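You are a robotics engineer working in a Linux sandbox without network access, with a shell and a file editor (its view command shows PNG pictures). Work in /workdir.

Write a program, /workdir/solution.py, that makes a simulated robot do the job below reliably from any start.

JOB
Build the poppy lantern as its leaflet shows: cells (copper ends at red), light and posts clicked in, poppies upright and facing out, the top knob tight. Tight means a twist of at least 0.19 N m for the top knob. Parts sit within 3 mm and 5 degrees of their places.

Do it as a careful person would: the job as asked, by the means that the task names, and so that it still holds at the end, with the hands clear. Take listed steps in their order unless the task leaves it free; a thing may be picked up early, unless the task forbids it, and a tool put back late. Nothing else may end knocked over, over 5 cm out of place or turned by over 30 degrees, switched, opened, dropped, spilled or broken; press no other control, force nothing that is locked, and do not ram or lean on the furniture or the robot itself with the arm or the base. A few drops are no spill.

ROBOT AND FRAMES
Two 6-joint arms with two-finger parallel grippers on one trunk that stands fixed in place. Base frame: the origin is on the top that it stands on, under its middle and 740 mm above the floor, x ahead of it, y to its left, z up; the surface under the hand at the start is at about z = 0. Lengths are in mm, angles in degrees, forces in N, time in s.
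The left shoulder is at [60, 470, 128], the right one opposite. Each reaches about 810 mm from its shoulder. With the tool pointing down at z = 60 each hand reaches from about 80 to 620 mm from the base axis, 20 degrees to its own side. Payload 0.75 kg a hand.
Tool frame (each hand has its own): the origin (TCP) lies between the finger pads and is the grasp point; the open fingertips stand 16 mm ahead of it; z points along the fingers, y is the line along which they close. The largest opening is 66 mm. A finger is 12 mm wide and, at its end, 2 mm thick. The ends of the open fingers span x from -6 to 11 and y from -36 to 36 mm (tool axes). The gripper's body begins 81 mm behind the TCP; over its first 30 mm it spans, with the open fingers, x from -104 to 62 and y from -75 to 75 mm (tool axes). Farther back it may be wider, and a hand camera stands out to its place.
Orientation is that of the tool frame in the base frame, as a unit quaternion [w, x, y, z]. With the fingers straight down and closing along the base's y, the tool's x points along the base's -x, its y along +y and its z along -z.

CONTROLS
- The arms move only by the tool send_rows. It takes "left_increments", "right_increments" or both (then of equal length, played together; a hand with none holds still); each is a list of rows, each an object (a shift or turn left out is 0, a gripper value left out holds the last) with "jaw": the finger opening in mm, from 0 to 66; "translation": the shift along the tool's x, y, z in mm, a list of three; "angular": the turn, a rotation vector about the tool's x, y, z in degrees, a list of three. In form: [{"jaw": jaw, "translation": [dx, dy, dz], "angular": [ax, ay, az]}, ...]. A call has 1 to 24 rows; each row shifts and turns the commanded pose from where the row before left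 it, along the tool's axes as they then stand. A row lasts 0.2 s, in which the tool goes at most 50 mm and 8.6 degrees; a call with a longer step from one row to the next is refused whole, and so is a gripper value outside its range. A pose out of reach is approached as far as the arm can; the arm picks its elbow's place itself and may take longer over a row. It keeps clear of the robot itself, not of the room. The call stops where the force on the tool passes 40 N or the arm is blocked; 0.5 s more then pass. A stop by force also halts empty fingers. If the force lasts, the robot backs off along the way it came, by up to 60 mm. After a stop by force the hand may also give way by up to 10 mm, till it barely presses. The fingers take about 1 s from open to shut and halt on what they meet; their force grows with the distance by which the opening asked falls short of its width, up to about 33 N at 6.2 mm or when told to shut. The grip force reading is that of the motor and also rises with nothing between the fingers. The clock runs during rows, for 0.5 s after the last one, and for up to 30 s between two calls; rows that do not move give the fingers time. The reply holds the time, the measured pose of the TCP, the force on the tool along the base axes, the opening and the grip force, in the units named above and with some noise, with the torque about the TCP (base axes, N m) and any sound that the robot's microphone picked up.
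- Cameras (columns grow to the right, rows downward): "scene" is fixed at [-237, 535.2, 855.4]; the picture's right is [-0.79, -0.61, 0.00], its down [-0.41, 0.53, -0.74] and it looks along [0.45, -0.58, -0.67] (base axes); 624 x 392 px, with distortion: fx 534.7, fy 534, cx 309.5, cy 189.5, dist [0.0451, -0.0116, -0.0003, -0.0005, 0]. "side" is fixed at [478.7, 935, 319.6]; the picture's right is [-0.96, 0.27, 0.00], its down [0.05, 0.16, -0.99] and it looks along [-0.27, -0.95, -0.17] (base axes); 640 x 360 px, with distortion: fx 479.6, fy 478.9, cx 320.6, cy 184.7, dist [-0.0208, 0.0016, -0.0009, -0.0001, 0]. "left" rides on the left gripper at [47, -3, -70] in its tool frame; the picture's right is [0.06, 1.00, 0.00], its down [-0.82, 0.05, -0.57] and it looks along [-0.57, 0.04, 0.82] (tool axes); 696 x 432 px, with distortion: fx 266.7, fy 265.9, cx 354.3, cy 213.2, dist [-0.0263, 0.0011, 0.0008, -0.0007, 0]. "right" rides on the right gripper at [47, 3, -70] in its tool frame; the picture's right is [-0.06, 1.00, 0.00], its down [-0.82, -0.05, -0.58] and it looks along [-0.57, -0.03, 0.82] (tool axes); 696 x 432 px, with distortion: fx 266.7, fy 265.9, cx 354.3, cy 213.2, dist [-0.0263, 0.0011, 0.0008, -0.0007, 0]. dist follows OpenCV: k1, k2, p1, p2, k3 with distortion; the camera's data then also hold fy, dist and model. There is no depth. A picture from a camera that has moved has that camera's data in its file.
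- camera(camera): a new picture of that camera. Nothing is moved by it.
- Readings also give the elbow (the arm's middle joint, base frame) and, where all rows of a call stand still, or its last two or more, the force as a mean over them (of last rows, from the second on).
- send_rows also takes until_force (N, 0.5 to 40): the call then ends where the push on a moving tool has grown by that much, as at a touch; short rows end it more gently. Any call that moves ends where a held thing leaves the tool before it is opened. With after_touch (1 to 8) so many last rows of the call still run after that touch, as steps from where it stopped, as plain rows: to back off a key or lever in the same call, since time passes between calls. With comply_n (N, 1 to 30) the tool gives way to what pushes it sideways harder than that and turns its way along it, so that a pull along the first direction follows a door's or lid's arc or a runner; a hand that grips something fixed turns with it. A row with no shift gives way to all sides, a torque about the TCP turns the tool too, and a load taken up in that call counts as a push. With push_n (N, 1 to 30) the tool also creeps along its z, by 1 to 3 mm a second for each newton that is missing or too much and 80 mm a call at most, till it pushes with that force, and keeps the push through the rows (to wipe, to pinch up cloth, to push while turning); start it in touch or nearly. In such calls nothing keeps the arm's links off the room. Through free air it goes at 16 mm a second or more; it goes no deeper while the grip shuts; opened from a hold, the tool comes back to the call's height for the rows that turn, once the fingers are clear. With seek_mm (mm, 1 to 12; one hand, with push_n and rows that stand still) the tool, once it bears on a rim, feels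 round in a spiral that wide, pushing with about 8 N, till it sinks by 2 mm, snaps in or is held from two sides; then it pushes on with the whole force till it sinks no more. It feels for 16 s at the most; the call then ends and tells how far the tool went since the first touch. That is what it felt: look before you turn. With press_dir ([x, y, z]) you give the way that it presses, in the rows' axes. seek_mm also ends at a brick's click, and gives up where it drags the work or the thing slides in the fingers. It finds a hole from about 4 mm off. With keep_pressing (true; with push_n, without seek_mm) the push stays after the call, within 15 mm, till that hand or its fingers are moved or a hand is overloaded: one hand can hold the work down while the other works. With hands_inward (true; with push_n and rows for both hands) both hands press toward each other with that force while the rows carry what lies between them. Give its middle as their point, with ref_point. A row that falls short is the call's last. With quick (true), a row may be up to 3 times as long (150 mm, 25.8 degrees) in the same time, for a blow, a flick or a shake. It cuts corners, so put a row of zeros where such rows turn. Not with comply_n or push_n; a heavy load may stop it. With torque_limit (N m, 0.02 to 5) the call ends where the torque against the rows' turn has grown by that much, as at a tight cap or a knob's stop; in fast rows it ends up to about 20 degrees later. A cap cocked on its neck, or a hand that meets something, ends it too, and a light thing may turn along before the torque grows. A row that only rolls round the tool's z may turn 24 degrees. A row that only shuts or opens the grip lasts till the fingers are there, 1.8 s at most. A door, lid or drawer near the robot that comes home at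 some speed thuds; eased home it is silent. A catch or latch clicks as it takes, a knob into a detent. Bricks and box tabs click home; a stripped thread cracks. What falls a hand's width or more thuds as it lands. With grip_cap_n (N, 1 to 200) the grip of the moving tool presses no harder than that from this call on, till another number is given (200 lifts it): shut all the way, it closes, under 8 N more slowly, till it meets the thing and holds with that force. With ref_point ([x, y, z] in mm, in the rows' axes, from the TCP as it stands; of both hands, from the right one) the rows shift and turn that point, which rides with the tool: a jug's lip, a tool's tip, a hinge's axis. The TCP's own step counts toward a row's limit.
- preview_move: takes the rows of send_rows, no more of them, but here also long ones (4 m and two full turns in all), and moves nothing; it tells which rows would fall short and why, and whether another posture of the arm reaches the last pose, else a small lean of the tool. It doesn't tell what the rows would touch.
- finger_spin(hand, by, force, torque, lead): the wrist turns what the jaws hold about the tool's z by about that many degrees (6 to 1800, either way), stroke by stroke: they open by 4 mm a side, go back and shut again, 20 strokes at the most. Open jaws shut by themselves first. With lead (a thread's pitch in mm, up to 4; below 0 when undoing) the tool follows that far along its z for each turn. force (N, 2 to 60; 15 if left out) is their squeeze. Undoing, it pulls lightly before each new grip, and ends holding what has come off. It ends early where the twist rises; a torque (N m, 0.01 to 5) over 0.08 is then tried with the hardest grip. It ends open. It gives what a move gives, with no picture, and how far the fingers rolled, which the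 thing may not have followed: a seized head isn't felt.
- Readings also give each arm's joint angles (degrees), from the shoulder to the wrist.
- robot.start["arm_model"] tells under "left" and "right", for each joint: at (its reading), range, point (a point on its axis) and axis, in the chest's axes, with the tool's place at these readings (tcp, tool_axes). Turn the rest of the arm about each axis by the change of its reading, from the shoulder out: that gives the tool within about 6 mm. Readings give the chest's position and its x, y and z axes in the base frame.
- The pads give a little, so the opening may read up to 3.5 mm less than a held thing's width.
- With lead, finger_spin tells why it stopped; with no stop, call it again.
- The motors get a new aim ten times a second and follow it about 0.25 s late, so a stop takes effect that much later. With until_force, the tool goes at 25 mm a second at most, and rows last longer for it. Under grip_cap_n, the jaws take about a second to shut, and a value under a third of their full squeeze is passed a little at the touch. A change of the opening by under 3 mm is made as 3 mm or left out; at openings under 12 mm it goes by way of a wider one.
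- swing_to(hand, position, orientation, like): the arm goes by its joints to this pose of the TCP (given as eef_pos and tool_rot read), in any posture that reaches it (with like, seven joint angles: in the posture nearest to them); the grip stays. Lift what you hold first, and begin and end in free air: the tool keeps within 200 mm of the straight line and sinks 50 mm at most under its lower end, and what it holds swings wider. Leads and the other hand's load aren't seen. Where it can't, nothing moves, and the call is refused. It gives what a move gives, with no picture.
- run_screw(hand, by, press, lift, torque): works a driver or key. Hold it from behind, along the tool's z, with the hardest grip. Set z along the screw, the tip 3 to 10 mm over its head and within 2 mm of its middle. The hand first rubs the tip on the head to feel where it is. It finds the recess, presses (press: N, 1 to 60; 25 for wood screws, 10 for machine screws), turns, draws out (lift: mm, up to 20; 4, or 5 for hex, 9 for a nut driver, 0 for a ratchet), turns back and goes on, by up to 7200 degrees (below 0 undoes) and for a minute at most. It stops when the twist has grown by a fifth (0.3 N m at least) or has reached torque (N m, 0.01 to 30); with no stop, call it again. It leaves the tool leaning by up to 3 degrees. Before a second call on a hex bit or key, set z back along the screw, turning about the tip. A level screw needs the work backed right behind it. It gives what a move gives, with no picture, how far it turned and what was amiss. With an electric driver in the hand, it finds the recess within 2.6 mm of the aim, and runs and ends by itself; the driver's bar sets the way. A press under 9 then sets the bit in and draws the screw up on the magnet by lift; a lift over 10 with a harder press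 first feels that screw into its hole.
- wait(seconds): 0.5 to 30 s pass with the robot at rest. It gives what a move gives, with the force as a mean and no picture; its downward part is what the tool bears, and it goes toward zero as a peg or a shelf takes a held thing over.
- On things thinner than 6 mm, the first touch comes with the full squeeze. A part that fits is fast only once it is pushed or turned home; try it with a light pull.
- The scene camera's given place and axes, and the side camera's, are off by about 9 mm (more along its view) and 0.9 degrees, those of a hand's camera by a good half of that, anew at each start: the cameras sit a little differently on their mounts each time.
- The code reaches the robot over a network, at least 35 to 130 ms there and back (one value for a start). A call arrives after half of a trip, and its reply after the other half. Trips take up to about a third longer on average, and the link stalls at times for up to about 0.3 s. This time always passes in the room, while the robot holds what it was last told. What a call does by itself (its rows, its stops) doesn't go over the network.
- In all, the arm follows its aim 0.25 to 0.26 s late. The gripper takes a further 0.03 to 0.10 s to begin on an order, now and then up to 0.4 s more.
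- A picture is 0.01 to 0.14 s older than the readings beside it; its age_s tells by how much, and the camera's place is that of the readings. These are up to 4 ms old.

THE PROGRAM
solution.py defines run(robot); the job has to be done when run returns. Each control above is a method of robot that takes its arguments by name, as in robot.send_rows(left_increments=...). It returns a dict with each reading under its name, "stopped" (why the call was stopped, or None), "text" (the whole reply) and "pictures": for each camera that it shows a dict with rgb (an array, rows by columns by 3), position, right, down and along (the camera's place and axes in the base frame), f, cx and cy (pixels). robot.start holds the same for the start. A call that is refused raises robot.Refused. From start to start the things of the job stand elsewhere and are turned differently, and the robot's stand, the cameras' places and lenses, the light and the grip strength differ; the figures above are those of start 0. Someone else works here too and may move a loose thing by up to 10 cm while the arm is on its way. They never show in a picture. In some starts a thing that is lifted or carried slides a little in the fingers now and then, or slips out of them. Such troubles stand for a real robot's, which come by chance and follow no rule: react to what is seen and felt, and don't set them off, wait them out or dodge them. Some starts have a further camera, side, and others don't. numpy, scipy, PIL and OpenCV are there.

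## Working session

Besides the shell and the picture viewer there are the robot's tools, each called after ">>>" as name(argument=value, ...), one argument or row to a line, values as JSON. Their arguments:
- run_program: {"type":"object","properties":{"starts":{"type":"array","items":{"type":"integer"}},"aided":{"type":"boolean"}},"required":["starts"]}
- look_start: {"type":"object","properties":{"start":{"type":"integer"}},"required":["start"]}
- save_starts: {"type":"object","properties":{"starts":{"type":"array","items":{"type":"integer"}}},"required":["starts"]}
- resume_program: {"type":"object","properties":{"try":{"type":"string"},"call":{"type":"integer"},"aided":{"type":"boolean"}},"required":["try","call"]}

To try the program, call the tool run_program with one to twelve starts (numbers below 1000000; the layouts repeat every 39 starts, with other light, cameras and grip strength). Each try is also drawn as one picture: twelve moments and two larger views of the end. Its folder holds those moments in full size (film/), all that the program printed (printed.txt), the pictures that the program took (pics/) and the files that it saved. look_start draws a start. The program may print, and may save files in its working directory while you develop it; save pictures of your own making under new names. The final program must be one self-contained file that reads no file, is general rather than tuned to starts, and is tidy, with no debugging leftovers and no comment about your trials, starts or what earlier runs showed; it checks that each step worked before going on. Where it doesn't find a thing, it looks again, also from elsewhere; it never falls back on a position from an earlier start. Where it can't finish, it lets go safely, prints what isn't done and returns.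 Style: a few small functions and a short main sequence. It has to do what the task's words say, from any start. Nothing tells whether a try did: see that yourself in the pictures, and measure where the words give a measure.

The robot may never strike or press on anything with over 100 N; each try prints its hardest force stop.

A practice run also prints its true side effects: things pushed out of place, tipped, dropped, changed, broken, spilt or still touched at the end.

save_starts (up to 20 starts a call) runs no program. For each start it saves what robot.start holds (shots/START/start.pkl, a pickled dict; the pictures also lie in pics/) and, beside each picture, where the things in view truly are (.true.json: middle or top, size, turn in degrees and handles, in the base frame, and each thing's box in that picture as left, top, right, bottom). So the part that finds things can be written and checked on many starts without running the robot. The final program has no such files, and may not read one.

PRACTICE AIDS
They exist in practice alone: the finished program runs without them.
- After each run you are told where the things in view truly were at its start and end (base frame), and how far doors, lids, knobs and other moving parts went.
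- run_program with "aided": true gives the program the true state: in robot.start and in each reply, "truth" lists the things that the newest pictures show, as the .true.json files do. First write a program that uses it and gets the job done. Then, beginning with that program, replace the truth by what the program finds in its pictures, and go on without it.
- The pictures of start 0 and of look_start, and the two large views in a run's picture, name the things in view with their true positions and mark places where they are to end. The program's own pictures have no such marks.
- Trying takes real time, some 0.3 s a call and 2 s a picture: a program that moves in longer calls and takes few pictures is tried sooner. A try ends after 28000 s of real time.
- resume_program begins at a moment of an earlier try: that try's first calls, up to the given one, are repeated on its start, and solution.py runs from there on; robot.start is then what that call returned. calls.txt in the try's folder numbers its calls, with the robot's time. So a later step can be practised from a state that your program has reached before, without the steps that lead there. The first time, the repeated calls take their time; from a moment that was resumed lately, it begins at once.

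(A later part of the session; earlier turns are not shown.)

```bash
cd /workdir; ./pr.sh $(ls runs | grep ^042_) | sed -E 's/\|[0-9]+ post R[01] >[01] \* (seek-?[0-9] )?@-?[0-9] //g; s/<TRUTH moved (parts stand|panel rack)[^>]*>[^>]*>//g; s/<KNOB[^>]*>//'
```

```text
== 042_start105 |68 cell R0 >8 * @-1 |97 cell R8 >7 * @-5 |134 light R47 >44 * seek-3 @-3 |200 post R0 A54 >0 * seek-1 @-2 |295 pane R15 r67(3,1) >14 @1 P100(4,2) |345 pane R1 >0 @0 |385 pane R15  r60(4,0) W65(6,0) >13 @-0 |430 pane L30 r59(3,0) W57(3,0) p76(1,9) >29 @-1 P100(4,3) |486 pane R3 >0 @2 |529 pane L29 r73(5,0) >30 @-0 |576 top R0 >0 w66(0.4) @-2 |608 roof R0 >0 w78(1.1) @-0 |642 knob L30 >30 @-3 |687 tight R0 k67(3,0)........ M0.33 M0.39 @-4 k73(5,30)   
== 042_start39 |68 cell R1 >7 <BLOCKED> >7 <BLOCKED> >8 <BLOCKED> >3~ @-0 |152 cell R0 >7 * @-1 |183 cell R13 c78(2,4) >13 * @-1 |214 light R2~ >1~ @-1 |235 light R46 l64(4,8) >44 * @-2 |391 pane R2 r71(3,1) >0 @0 |434 pane R2 p59(3,0) >1 @-0 P100(5,3) |476 pane R3 >0 @-4 |521 pane R15 r70(3,0) >15 <BLOCKED> >14 @1 |585 pane R15 r71(3,1) >15 @-0 |630 top R0 >0 w67(1.3) @-3 |660 roof R0 >0 w76(1.7) @-2 |698 knob R29 >31 @-3 |738 tight R0........ M0.38 @-5 k68(4,11)   
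== 042_start41 |68 cell R22 >6 * @-2 |110 cell R0 >7 * @-3 |146 light R1 W72(10,1) >89 w60(0.8) * @-3 |283 post R0  >0 * @-3 |316 pane R2 >0 @-4 |367 pane R14 >13 @-0 |413 pane R14 p52(4,1) W49 <Setback: the pane is not where it was.> |446 pane R15 r69(3,0) >14 @0 |488 pane L30 >31 @0 |535 top R0 >0 w72(0.9) @-1 |567 roof R0 >0 w74(0.9) @-2 |603 knob L30 k73(3,3) >31 @-6 |650 tight R0 k70(3,1)........ M0.31 M0.43 @-4 k71(4,26)   
== 042_start44 |69 cell R1 >7 * @-3 |103 cell R7 >7 * @-3 |135 light R47 >44 * seek-2 @-2 |229 post R0 s78(3,0) >0 * @-3 |287 pane R14 r64(6,0) >13 @-1 |332 pane L2  >0 @1 |388 pane L15 r75(4,0) >14 @-1 |436 pane L0 r74(4,1) >0 @-1 |489 top R0 >0 w72(1.0) @0 |522 roof R0 >0 w79(0.4) @-1 |555 knob L0 >0 @-4 |594 tight L0 k75(3,1)........ M0.34 M0.41 @-4 k71(4,29)   
== 042_start46 |68 cell R22 >7 * @-1 |104 cell R1 >6 * @-3 |143 light R41 f-189 |147 light R14 g66(1,13) >89 w67(1.0) * @-3 |243 post R0 A51 >0 * @-3 |278 post R0 >0 seek11 seek10 <BLOCKED>  >0 * @-4 |338 pane R3 r61(5,1) W59(4,1) >0 @0 |393 pane R15 W64(9,1) >14 @-1 |444 pane L15 r67(3,0) W60(3,4) r71(3,0) >15 @1 |497 pane L30 W56(7,0) p77(1,9) >29 S75(5,0) @-3 |542 top R0 >0 S47(7,5) g56(7,5) w69(0.4) @-6 |575 roof R0 >0 w76(1.1) seek5 <BLOCKED> >0 w76(1.3) @-2 |637 knob R15 k72(2,5) >13 @-0 |681 tight R0 k73(3,1)........ M0.40 @-5 k70(4,30)   
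== 042_start47 |83 cell R2 c75(4,5) >4 * @-2 |113 cell R22 >6 * @-1 |141 light R16 l72(3,2) <CALL 148 send_rows None row 4 (row 4: the arm would meet the robot's body; short by 5.0 mm and 0.0 degrees)> <Setback: the right arm could not follow.> <Setback: a light stick was not found.> |197 light R46 l41(4,4) W48(16,10) W49(16,36) <Setback: the light stick is not where it was.> |226 light R34 g64(1,5) >59 * seek-2 @-2 |389 pane R2 >0 @-2 |431 pane R2 r67(4,0) >1 @-2 |472 pane R2 r71(3,1) >1 @-1 |514 pane R2 r75(3,1) >0 S67(10,1) g67(10,1) @-1 |562 top R0 >0 <CALL 573 send_rows stopped in row 6 (right hand): the held thing left the tool;> <Setback: the right arm could not follow.> |598 top R0 >0 g69(0,5) w67(0.5) @-2 |627 roof R0 >0 w76(0.7) @-2 |663 knob R0 k73(3,0) S61(2,5) g61(2,5) >5 @-2 |700 tight R0........ M0.41 @-4 k70(5,28)   
== 042_start59 |68 cell R0 >7 * @-2 |107 cell R27 >16~ @-1 |128 cell R0 >7 * @-2 |160 light R2 >90 w66(1.2) * @-0 |319 pane R3 >0 @-0 |368 pane R3 >0 @-0 |417 pane R2 >0 @-3 |459 pane R2 >0 @1 |502 top R0 >0 w69(0.8) seek-0 @-0 |534 roof R0 >0 w77(0.8) @-3 |570 knob R14 >12 @-4 |607 tight R0 k69(3,2)........ M0.38 @-4 k71(5,30)   
== 042_start69 |69 cell R0 >6 * @-3 |105 cell R36 >9 f4 * @-4 |140 light R35 l62(2,8) W63(2,8) g72(2,20) >59 g65(1,19) <REPLAN> >59 * seek0 @0 |238 post R0 s72(3,0) >0 * seek0 @-0 |307 pane R4 r66(3,1) >0 @-4 |354 pane R3 >0 @1 |407 pane R15 p59(6,2) W71(6,0) >14 @-2  |456 pane L30 p54(4,1) W68(4,1) r73(6,1) >30 @-1 |505 top R0 <Setback: the fingers missed the top frame.> |542 top R0 >0 w76(0.8) @-0 |572 roof R0 >0 w78(1.2) seek-1 @-1 <Setback: a knob was not found.> b68(3,0) |625 knob L30 >30 b56(3,0) W56(3,0) g47 <REPLAN> >30 @-2 |676 tight R0 k69(3,0)........ M0.38 @-6 k68(5,30)   
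```

```bash
cd /workdir && ls && ls src && wc -l src/*
```

```text
build.sh
dev.py
dev_old.py
dims.py
dry.py
ed.py
final.py
fit.py
geo.py
kin.py
lay.py
mont.py
p1.py
p2.py
p3.py
p4.py
p5.py
p6.py
pics
plot.py
pr.sh
res.sh
runs
shots
show.py
solution.py
src
src_bak019
src_bak024
src_bak025
src_bak031
src_bak035
src_bak036
src_bak041
start0
sv.py
t1.py
t10.py
t11.py
t12.py
t13.py
t14.py
t15.py
t16.py
t17.py
t18.py
t19.py
t2.py
t20.py
t21.py
t22.py
t23.py
t24.py
t25.py
t26.py
t27.py
t28.py
t28o.py
t29.py
t3.py
t30.py
t31.py
t32.py
t33.py
t34.py
t35.py
t36.py
t37.py
t38.py
t39.py
t4.py
t40.py
t41.py
t42.py
t43.py
t44.py
t45.py
t46.py
t47.py
t48.py
t49.py
t5.py
t50.py
t51.py
t52.py
t53.py
t54.py
t55.py
t56.py
t57.py
t58.py
t59.py
t6.py
t60.py
t61.py
t62.py
t63.py
t64.py
t65.py
t66.py
t67.py
t68.py
t69.py
t7.py
t70.py
t71.py
t72.py
t73.py
t74.py
t75.py
t76.py
t77.py
t78.py
t79.py
t8.py
t80.py
t81.py
t82.py
t83.py
t9.py
t90.py
t91.py
t92.py
t93.py
t94.py
v
xarm.py
xrun.py
zs.sh
a_math.py
b_arm.py
c_shapes.py
d_space.py
e1.txt
e2.txt
e3.txt
e_vision.py
f_find.py
g_calibrate.py
h_bench.py
i_plan.py
j_build.py
x1.py
x2.py
x_dev.py
y3.py
y4.py
y5.py
y6.py
y7.py
y8.py
    75 src/a_math.py
   189 src/b_arm.py
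   190 src/c_shapes.py
   128 src/d_space.py
     6 src/e1.txt
     6 src/e2.txt
    15 src/e3.txt
   178 src/e_vision.py
   173 src/f_find.py
    61 src/g_calibrate.py
   261 src/h_bench.py
   171 src/i_plan.py
   415 src/j_build.py
    58 src/x1.py
    48 src/x2.py
    54 src/x_dev.py
    65 src/y3.py
     1 src/y4.py
    22 src/y5.py
    14 src/y6.py
    23 src/y7.py
    21 src/y8.py
  2174 total
```

```bash
cd /workdir && python final.py && wc -l v/final.py && sed -n 1,470p v/final.py
```

```text
1790 lines; long: []
never read: ['_', '__init__', 'run']
dev words: []
1790 v/final.py
"""Builds the poppy lantern: cells, light stick, posts, panes, top frame, roof and knob.

Lengths are in mm, angles in degrees, poses are 4x4 matrices in the base frame.
"""
import copy
import functools
import itertools

import cv2
import numpy as np
from scipy import ndimage
from scipy.optimize import least_squares
from scipy.spatial import ConvexHull
from scipy.spatial.distance import cdist
from scipy.spatial.transform import Rotation

norm = np.linalg.norm


class Trouble(Exception):
    """A step did not work."""


# ---------------------------------------------------------------- poses

def shift(x=0., y=0., z=0.):
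    T = np.eye(4)
    T[:3, 3] = x, y, z
    return T


def turn(axis, angle):
    i, j = {'x': (1, 2), 'y': (2, 0), 'z': (0, 1)}[axis]
    c, s = np.cos(np.radians(angle)), np.sin(np.radians(angle))
    T = np.eye(4)
    T[i, i], T[i, j], T[j, i], T[j, j] = c, -s, s, c
    return T


def pose(R, p):
    T = np.eye(4)
    T[:3, :3], T[:3, 3] = R, p
    return T


def inv(T):
    return pose(T[:3, :3].T, -T[:3, :3].T @ T[:3, 3])


def apply(T, points):
    return np.asarray(points, float) @ T[:3, :3].T + T[:3, 3]


def twist(v):
    """The pose of a shift and a rotation vector."""
    return pose(cv2.Rodrigues(np.radians(v[3:]))[0], v[:3])


def untwist(T):
    return np.r_[T[:3, 3], Rotation.from_matrix(T[:3, :3]).as_rotvec(degrees=True)]


def apart(a, b, distance, angle):
    step = untwist(inv(a) @ b)
    return norm(step[:3]) > distance or norm(step[3:]) > angle


def heading(v):
    return np.degrees(np.arctan2(v[1], v[0]))


DOWN = turn('y', 180)
UP = np.array([0., 0., 1.])


# ---------------------------------------------------------------- arms

SHOULDER = {'left': np.array([60., 470., 128.]), 'right': np.array([60., -470., 128.])}
MOUNT = {'left': twist([47.4, -3.2, -69.7, -28.06, -26.4, 83.64]),
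         'right': twist([47.3, 2.8, -69.2, -26.84, -28.53, 90.22])}
LOWEST = np.array([-165, -98, 22, -165, 15, -168])
HIGHEST = np.array([165, 66, 172, 165, 122, 168])
UPPER_ARM, FOREARM, HAND, OPEN = np.hypot(59.55, 300), 300, 200, 66
KINK = heading([300, 59.55])


def links(hand, q):
    """The frames of the upper arm, the forearm and the tool."""
    upper = shift(*SHOULDER[hand]) @ turn('z', q[0]) @ turn('y', q[1])
    fore = upper @ shift(59.55, 0, 300) @ turn('y', q[2]) @ turn('z', q[3])
    return upper, fore, fore @ shift(z=FOREARM) @ turn('y', q[4]) @ shift(z=HAND) @ turn('z', q[5])


def forward(hand, q):
    return links(hand, q)[2]


def inverse(hand, T):
    """The joint angles for a tool pose, elbow up and wrist bent down; stretched if it is out of reach."""
    w = T[:3, 3] - HAND * T[:3, 2] - SHOULDER[hand]
    c = np.clip((w @ w - UPPER_ARM ** 2 - FOREARM ** 2) / (2 * UPPER_ARM * FOREARM), -1, 1)
    s = np.sqrt(1 - c * c)
    waist, elbow = heading(w), heading([c, s]) + KINK
    shoulder = heading([w[2], norm(w[:2])]) - heading([UPPER_ARM + FOREARM * c, FOREARM * s]) - KINK
    M = (turn('y', -shoulder - elbow) @ turn('z', -waist) @ T)[:3, :3]
    wrist = heading(M[:2, 2]), heading([M[2, 2], norm(M[:2, 2])]), heading([-M[2, 0], M[2, 1]])
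    return np.array([waist, shoulder, elbow, *wrist])


def in_range(q):
    return (LOWEST < q).all() and (q < HIGHEST).all()


def sag(q):
    """How far the soft joints hang below their aim."""
    reach = 300 * np.sin(np.radians(q[1] + q[2])) + UPPER_ARM * np.sin(np.radians(q[1] + KINK))
    return np.array([0, .0022 * reach, .5, 0, 0, 0])


PLAY = np.array([.3, 1.3, .8, .6, .7, .5])     # a free joint rests at most this far from its aim
LAG = np.array([.15, .8, .25, .15, -.05, .2])  # how far it trails at the end of a run-up
RUN_UP = np.array([.8, 2.6, 0, 1.4, 0, 1.4])
FRICTION = np.array([0, 1.3, .5, 0, .4, 0])    # how much more it trails once it has turned back


class Arm:
    """One arm with its camera. Joint angles q are true ones: readings plus calibrated offsets."""

    def __init__(self, robot, hand):
        self.robot, self.hand = robot, hand
        self.offsets, self.mount, self.view, self.wood = np.zeros(6), MOUNT[hand], None, None
        self.load, self.lead, self.clicked, self.adrift, self.failures = None, LAG, False, True, []
        self.note(robot.start)
        self.aim = self.reading - sag(self.reading)

    def note(self, reply):
        w, x, y, z = reply[self.hand + '_tool_rot']
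        R = Rotation.from_quat([x, y, z, w]).as_matrix()
        self.reading = inverse(self.hand, pose(R, reply[self.hand + '_eef_pos']))
        self.width, self.reply = reply[self.hand + '_width'], reply
        self.support, self.torque = reply[self.hand + '_wrist_force'][2], reply[self.hand + '_torque'][2]
        self.clicked |= any(sound in reply.get('heard', '') for sound in ('snap', 'click'))

    @property
    def q(self):
        return self.reading + self.offsets

    @property
    def T(self):
        return forward(self.hand, self.q)

    def solve(self, T):
        """Joint angles for T, or None if they are out of range."""
        q = inverse(self.hand, T)
        return q if in_range(q) else None

    def play(self, rows, **options):
        """Sends rows. After a press, a stop or a row that fell short, the robot's aim is no longer known."""
        self.note(self.robot.send_rows(**{self.hand + '_increments': rows}, **options))
        failed = self.reply['stopped'] or 'short by' in self.reply['text']
        if failed or options:
            self.aim, self.adrift = self.reading - sag(self.reading), True
        if failed and not options:
            self.failures.append(self.T)
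            raise Trouble(f'the {self.hand} arm could not follow')

    def send(self, path, jaw=None, **options):
        """Aims at these joint angles, one row each."""
        for first in range(0, len(path), 24):
            rows = []
            for q in path[first:first + 24]:
                T = forward(self.hand, self.aim)
                step = untwist(inv(T) @ forward(self.hand, q - self.offsets - sag(q)))
                step = np.r_[step[:3].round(1), step[3:].round(2)]
                rows.append({'translation': step[:3].tolist(), 'angular': step[3:].tolist()})
                self.aim = inverse(self.hand, T @ twist(step))
            if jaw is not None:
                rows[0]['jaw'] = float(np.clip(jaw, 0, OPEN))
            self.play(rows, **options)

    @property
    def goal(self):
        """The joint angles that the present aim stands for."""
        return self.aim + self.offsets + sag(self.reading)

    def glide(self, way, speed=30):
        """Follows joint waypoints with a soft start and stop, at about speed mm a row."""
        way = np.array([self.goal, *way])
        dense = np.vstack([np.linspace(a, b, 6)[:-1] for a, b in zip(way, way[1:])] + [way[-1]])
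        tools = [forward(self.hand, q) for q in dense]
        steps = [untwist(inv(a) @ b) for a, b in zip(tools, tools[1:])]
        cost = np.cumsum([0] + [max(norm(s[:3]), 5 * norm(s[3:]), 1e-6) for s in steps]) / speed
        rows = int(cost[-1]) + 3
        pace = np.minimum(1, np.minimum(np.arange(1, rows + 1), np.arange(rows, 0, -1)) / 3)
        at = np.cumsum(pace) / pace.sum() * cost[-1]
        self.send(np.stack([np.interp(at, cost, joint) for joint in dense.T], 1))

    def settle(self, T, tip, tolerance):
        """Comes down to T, again and again in the same way, till the point tip is that near its place."""
        q = inverse(self.hand, T)
        lift, self.lead = inverse(self.hand, shift(z=10) @ T) - q, LAG.copy()
        back = lift / max(1, abs(lift[2]) / 3) - RUN_UP
        back[1] = min(back[1], -RUN_UP[1])
        self.glide([q + self.lead + back / 2], 15)
        for attempt in range(12):
            self.send([q + self.lead + f * back for f in (.5, 1, 1, .8, .6, .42, .27, .15, .06, 0)])
            miss = apply(T, tip) - apply(self.T, tip)
            if norm(miss * (1, 1, .3)) < tolerance * (1 + .12 * attempt):
                break
            if norm(miss) > 20:
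                raise Trouble(f'something holds the {self.hand} arm back')
            self.lead += (q - self.q) / (1.5 + attempt)

    def height(self, T):
        return self.T[2, 3] - T[2, 3]

    def plumb(self, T, height, speed=4):
        """Goes straight down or up to that height over T, leading the joints by their friction."""
        start = forward(self.hand, self.goal - self.lead)[2, 3] - T[2, 3]
        way = np.array([inverse(self.hand, shift(z=z) @ T) for z in np.linspace(start, height, 7)])
        rising = FRICTION * np.clip(way[-1] - way[0], -1, 1) if height > max(start, 5) else 0
        self.glide(way[1:] + self.lead + rising, speed)

    def rise(self, T, height):
        self.plumb(T, height, 8)
        if self.adrift:
            self.resync()

    def feel(self, force):
        """Presses down, and feels round for the hole where the load bears on a rim; tells whether it sank."""
        self.send([self.goal] * 2, push_n=force, seek_mm=3, press_dir=(-self.T[2, :3]).round(4).tolist())
        self.lead = np.zeros(6)
        return 'sank' in (self.reply['stopped'] or '')

    def roll(self, angle):
        """Turns the tool about its own axis."""
        count = int(np.ceil(abs(angle) / 22))
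        step = round(angle / count, 2)
        self.aim[5] += count * step
        self.play([{'angular': [0, 0, step]}] * count)

    def jaw(self, width):
        self.send([self.goal] * (4 if width else 6), jaw=width)

    def resync(self):
        """Sets the aim afresh, after the robot has shifted it by itself."""
        rest, self.adrift = self.reading - sag(self.reading), False
        self.aim = np.clip(self.aim, rest - PLAY, rest + PLAY)
        T = forward(self.hand, self.aim)
        x, y, z, w = Rotation.from_matrix(T[:3, :3]).as_quat().tolist()
        self.note(self.robot.swing_to(hand=self.hand, position=T[:3, 3].tolist(), orientation=[w, x, y, z]))

    def look(self):
        self.view = View(self, self.robot.camera(camera=self.hand)['pictures'][self.hand])
        return self.view

    def peek(self):
        """A picture with empty fingers opened out of the way."""
        if not self.load and self.width < OPEN - 3:
            self.jaw(OPEN)
        return self.look()


# ---------------------------------------------------------------- shapes

QUARTERS = [turn('z', angle) for angle in (0, 90, 180, 270)]


def block(x, y, z):
    return np.array(list(itertools.product(x, y, z)), float)


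def ring(radius, z, sides=24):
    a = np.arange(sides) * 2 * np.pi / sides
    return np.c_[radius * np.cos(a), radius * np.sin(a), np.full(sides, z)]


def lathe(*profile, sides=24):
    return np.vstack([ring(radius, z, sides) for radius, z in profile])


def square(half, z):
    return apply(turn('z', 45), ring(half * 2 ** .5, z, 4))


def slab(half, bottom, top):
    return block((-half, half), (-half, half), (bottom, top))


def fourfold(points, x=0, y=0):
    return [apply(Q @ shift(x, y), points) for Q in QUARTERS]


def hull_edges(points):
    """The planes of a convex solid, and its edges with the normals of their two faces."""
    hull = ConvexHull(points)
    normals, edges = hull.equations[:, :3], []
    for i, (corners, neighbours) in enumerate(zip(hull.simplices, hull.neighbors)):
        edges += [(*points[np.delete(corners, k)], normals[i], normals[j])
                  for k, j in enumerate(neighbours) if j > i and normals[i] @ normals[j] < .9999]
    return np.unique(hull.equations.round(5), axis=0), edges


class Kind:
    """The shape of a thing: convex solids, lines on them (a polyline and its face's normal), and faint bumps."""

    def __init__(self, name, solids, lines=(), bumps=(), step=2.):
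        self.name, self.solids, self.lines = name, solids, lines
        self.planes, edges = zip(*map(hull_edges, solids))
        edges += ([(a, b, n, n) for line, n in lines for a, b in zip(line, line[1:])],)
        rows = []
        for k, group in enumerate(edges):
            for a, b, n1, n2 in group:
                count = max(1, int(norm(b - a) / step))
                rows += [np.r_[a + (b - a) * (i + .5) / count, (b - a) / count, n1, n2, k] for i in range(count)]
        rows = np.array(rows)
        drawn = rows[:, 12] == len(solids)
        for k, planes in enumerate(self.planes):
            buried = (rows[:, :3] @ planes[:, :3].T + planes[:, 3]).max(1) < .05
            keep = drawn | ~buried | (rows[:, 12] == k)
            rows, drawn = rows[keep], drawn[keep]
        self.points, self.pieces, self.left, self.right = np.split(rows[:, :12], 4, 1)
        self.drawn, self.sharp = drawn, (self.left * self.right).sum(1) < .7
        self.boxes = [((s.max(0) + s.min(0)) / 2, np.ptp(s, axis=0) / 2) for s in (*solids, *bumps)]
        corners = np.vstack(solids)
        self.middle, self.half = (corners.max(0) + corners.min(0)) / 2, np.ptp(corners, axis=0) / 2
        self.bottom, radius = corners[:, 2].min(), min(self.half.min(), 8)
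        fill = block(*(np.linspace(radius - h, h - radius, int(np.ceil(h / 12 + .3))) for h in self.half))
        self.balls = np.c_[fill + self.middle, np.full(len(fill), radius)]

    def hides(self, eye, points, grow=-.15):
        """Which points this shape covers for the eye."""
        hidden = np.zeros(len(points), bool)
        for planes in self.planes:
            a = planes[:, :3] @ eye + planes[:, 3] - grow
            b = points @ planes[:, :3].T + planes[:, 3] - grow
            t = a / np.where(a == b, 1e-9, a - b)
            enters = np.where(a > 0, np.where(b < 0, t, 2), 0).max(1)
            leaves = np.where((a <= 0) & (b > 0), t, 1).min(1)
            hidden |= enters < leaves
        return hidden

    def outline(self, eye):
        """The indices of the edge points that the eye sees."""
        toward = eye - self.points
        left, right = (toward * self.left).sum(1) > 0, (toward * self.right).sum(1) > 0
        facing = (toward * self.left).sum(1) > .4 * norm(toward, axis=1)
        i = np.flatnonzero((left != right) | (left & self.sharp) | (facing & self.drawn))
        return i[~self.hides(eye, self.points[i])]


def openings(loops):
    return [(np.vstack([loop, loop[:1]]), UP) for loop in loops]


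ALONG_X = turn('y', 90)
POST_SOCKETS = (-58.5, -19.5, 19.5, 58.5)
RACK_SLOTS = (-54, -18, 18, 54)

BASE = Kind('base', [slab(62, 0, 26)] + [block((x - 1.6, x + 1.6), (y - 7.7, y + 7.7), (25, 40))
                                          for x in (-27.7, 27.7) for y in (-26, 26)],
            openings(fourfold(square(5.25, 26), 46, 46) + [square(6.6, 26)]),
            [block((x - 5, x + 5), (y - 10.5, y + 10.5), (26, 38)) for x in (-20, 20) for y in (-26, 26)]
            + [block((-20, 20), (y - 10, y + 10), (26, 29.7)) for y in (-26, 26)])
CELL = Kind('cell', [apply(ALONG_X, lathe((7, -24.5), (7, 24.3)))],
            [(apply(ALONG_X, ring(7.01, 8.4)[[k - 1, k]]), apply(ALONG_X, ring(1, 0, 48)[2 * k - 1]))
             for k in range(24)])
CHIP = np.array([(9.7, -1.8, -2.5), (9.7, 1.8, -2.5), (9.7, 1.8, 2.5), (9.7, -1.8, 2.5), (9.7, -1.8, -2.5)])
STICK = Kind('light stick', [lathe((9, 8), (9, 58.7), (7.8, 59.8)), lathe((10.5, 0), (10.5, 12)), slab(6, -11.8, 1)],
             [(apply(turn('z', a) @ shift(z=z + .3), CHIP), turn('z', a)[:3, 0])
              for a in range(0, 360, 45) for z in (20, 30, 40, 50)])
SHAFT, FOOT = Kind('shaft', STICK.solids[:2]), Kind('foot', [slab(6, -11.8, 0)], step=1)
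POST = Kind('post', fourfold(np.vstack([block((2.2, 8), (2.2, 8), (0, 90)), block((4, 8), (4, 8), (95.3,))]))
            + [slab(4, 0, 94.5), slab(4.9, -12, 1), lathe((3.55, 92), (3.55, 101.8), (2, 103.3), sides=16)])
PANE = Kind('pane', [block((-1.5, 1.5), (-41, 41), (0, 92))])
FRAME = Kind('top frame', [slab(56, 0, 8), lathe((10, 6), (10, 24.3)), lathe((2.8, 23), (2.8, 47.5), sides=12)],
             openings(fourfold(ring(4.3, 8, 12), 46, 46) + fourfold(square(16.6, 8), 21.5, 21.5)))
ROOF = Kind('roof', [np.vstack([slab(61.1, 0, 8.1), [(0, 0, 28.7)]]), lathe((14, 10), (14, 37.1))],
            openings([ring(3.7, 37.1, 12)]))
KNOB = Kind('knob', [lathe((12.2, 0), (12.2, 12), sides=8),
                     lathe((12, 11), (13.3, 17.2), (12.8, 21), (7.8, 27), (.5, 31), sides=8)])
STAND = Kind('stand', [block((-110, 19.5), (-74.7, 74.7), (0, 4.5))]
             + [slab(8.3, 4, 19) + (0, y, 0) for y in POST_SOCKETS],
             bumps=[slab(10, 4, 19) + (-68, -45, 0)]
             + [block((x - 10.5, x + 10.5), (y - 2.5, y + 2.5), (4, 15)) for x in (-88, -48) for y in (16, 54)])
RACK = Kind('rack', [block((-67.5, 67.5), (-50, 50), (0, 5))]
            + [block((x - 5.3, x + 5.3), (-45.5, 45.5), (4, 19)) for x in RACK_SLOTS],
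            openings([square(1, 19) * (2.6, 43, 1) + (x, 0, 0) for x in RACK_SLOTS]))
LEAFLET = Kind('leaflet', [block((0, 3), (-211, 211), (0, 294))], step=6)
WALL = Kind('wall', [block((-500, 900), (-80, 0), (0, 900))], step=999)


FINGERTIP = 3, 0, 10
TIP = np.vstack([block((-1.3, 9), (0, 1.7), (16,)), block((-12.5, 14.9), (2.8, 14.8), (-14,))]) + (0, OPEN / 2, 0)
TIPS = Kind('open fingertips', [TIP, TIP * (1, -1, 1)])


@functools.cache
def hand_kind(width):
    finger = np.vstack([block((-1.5, 8.8), (0, 1.7), (15,)), block((-21, 19), (4.9, 24.4), (-37,)),
                        block((-25, 27), (6, 30), (-45, -62))]) + (0, width / 2, 0)
    return Kind('hand', [finger, finger * (1, -1, 1), block((-104, 30), (-75, 75), (-200, -78))], step=50)


def assembly(parts):
    """One shape made of these (kind, pose) pairs."""
    return Kind('assembly', [apply(T, solid) for kind, T in parts for solid in kind.solids],
                [(apply(T, line), T[:3, :3] @ normal) for kind, T in parts for line, normal in kind.lines], step=3)


class Thing:
    """A thing of some kind at the pose T, maybe in a seat, and home once it is fitted for good.

    While it is held, grip is its pose in the tool frame. front sums up how surely the pictures show it
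    the right way round; misses are the places where it failed to go in; hops counts how often it was set down.
    """

    def __init__(self, kind, T, seat=None):
        self.kind, self.T, self.seat, self.grip = kind, T, seat, None
        self.home, self.front, self.misses, self.hops = False, 0, [], 0

    def orient(self, evidence):
        """Turns the thing to its look-alike pose if, with this evidence, that one is likelier."""
        self.front += evidence
        if self.front < 0:
            flip = turn('z', 45 if self.kind is STICK else 180)
            self.front, self.T = -self.front, self.T @ flip
            if self.seat:
                self.seat.place = self.seat.place @ flip
            if self.grip is not None:
                self.grip = self.grip @ flip

    @property
    def middle(self):
        return apply(self.T, self.kind.middle)


PLINTHS = Thing(Kind('plinths', [block((-195, 170), (y - 72, y + 72), (0, 82)) for y in (-470, 470)], step=999),
                np.eye(4))


class Seat:
    """A place on a carrier, or on the table, into which a thing slides down by depth."""

    def __init__(self, carrier, place, depth=0):
        self.carrier, self.place, self.depth = carrier, place, depth
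        self.on = carrier.kind if carrier else None

    @property
    def T(self):
        return self.carrier.T @ self.place if self.carrier else self.place


# ---------------------------------------------------------------- free space

def finger_balls():
    balls = []
    for z, count in (14, 5), (10, 5), (5, 4), (-2, 3), (-10, 3), (-20, 3), (-32, 3), (-46, 4), (-62, 3):
        back = min(15 - z, 56)
        r = 1.1 + .165 * back
        xs = np.linspace(-2 - .42 * back + r, 9.3 + .28 * back - r, count)
        balls += [(x, .095 * back + r, z, r) for x in xs]
    return np.array(balls)


FINGER_BALLS = finger_balls()
BODY_BALLS = np.array([(x, y, -90, 19) for x in (-9, 9) for y in np.linspace(-64, 64, 8)]
                      + [(52, 0, -82, 16), (35, 0, -88, 10), (0, 0, -122, 35), (-28, 0, -112, 24),
                         (0, 0, -160, 42), (0, 0, -200, 42)]
                      + [(x, y, z, 22) for x, z in ((-90, -114), (-68, -124), (-50, -130)) for y in (-9, 9)])
```

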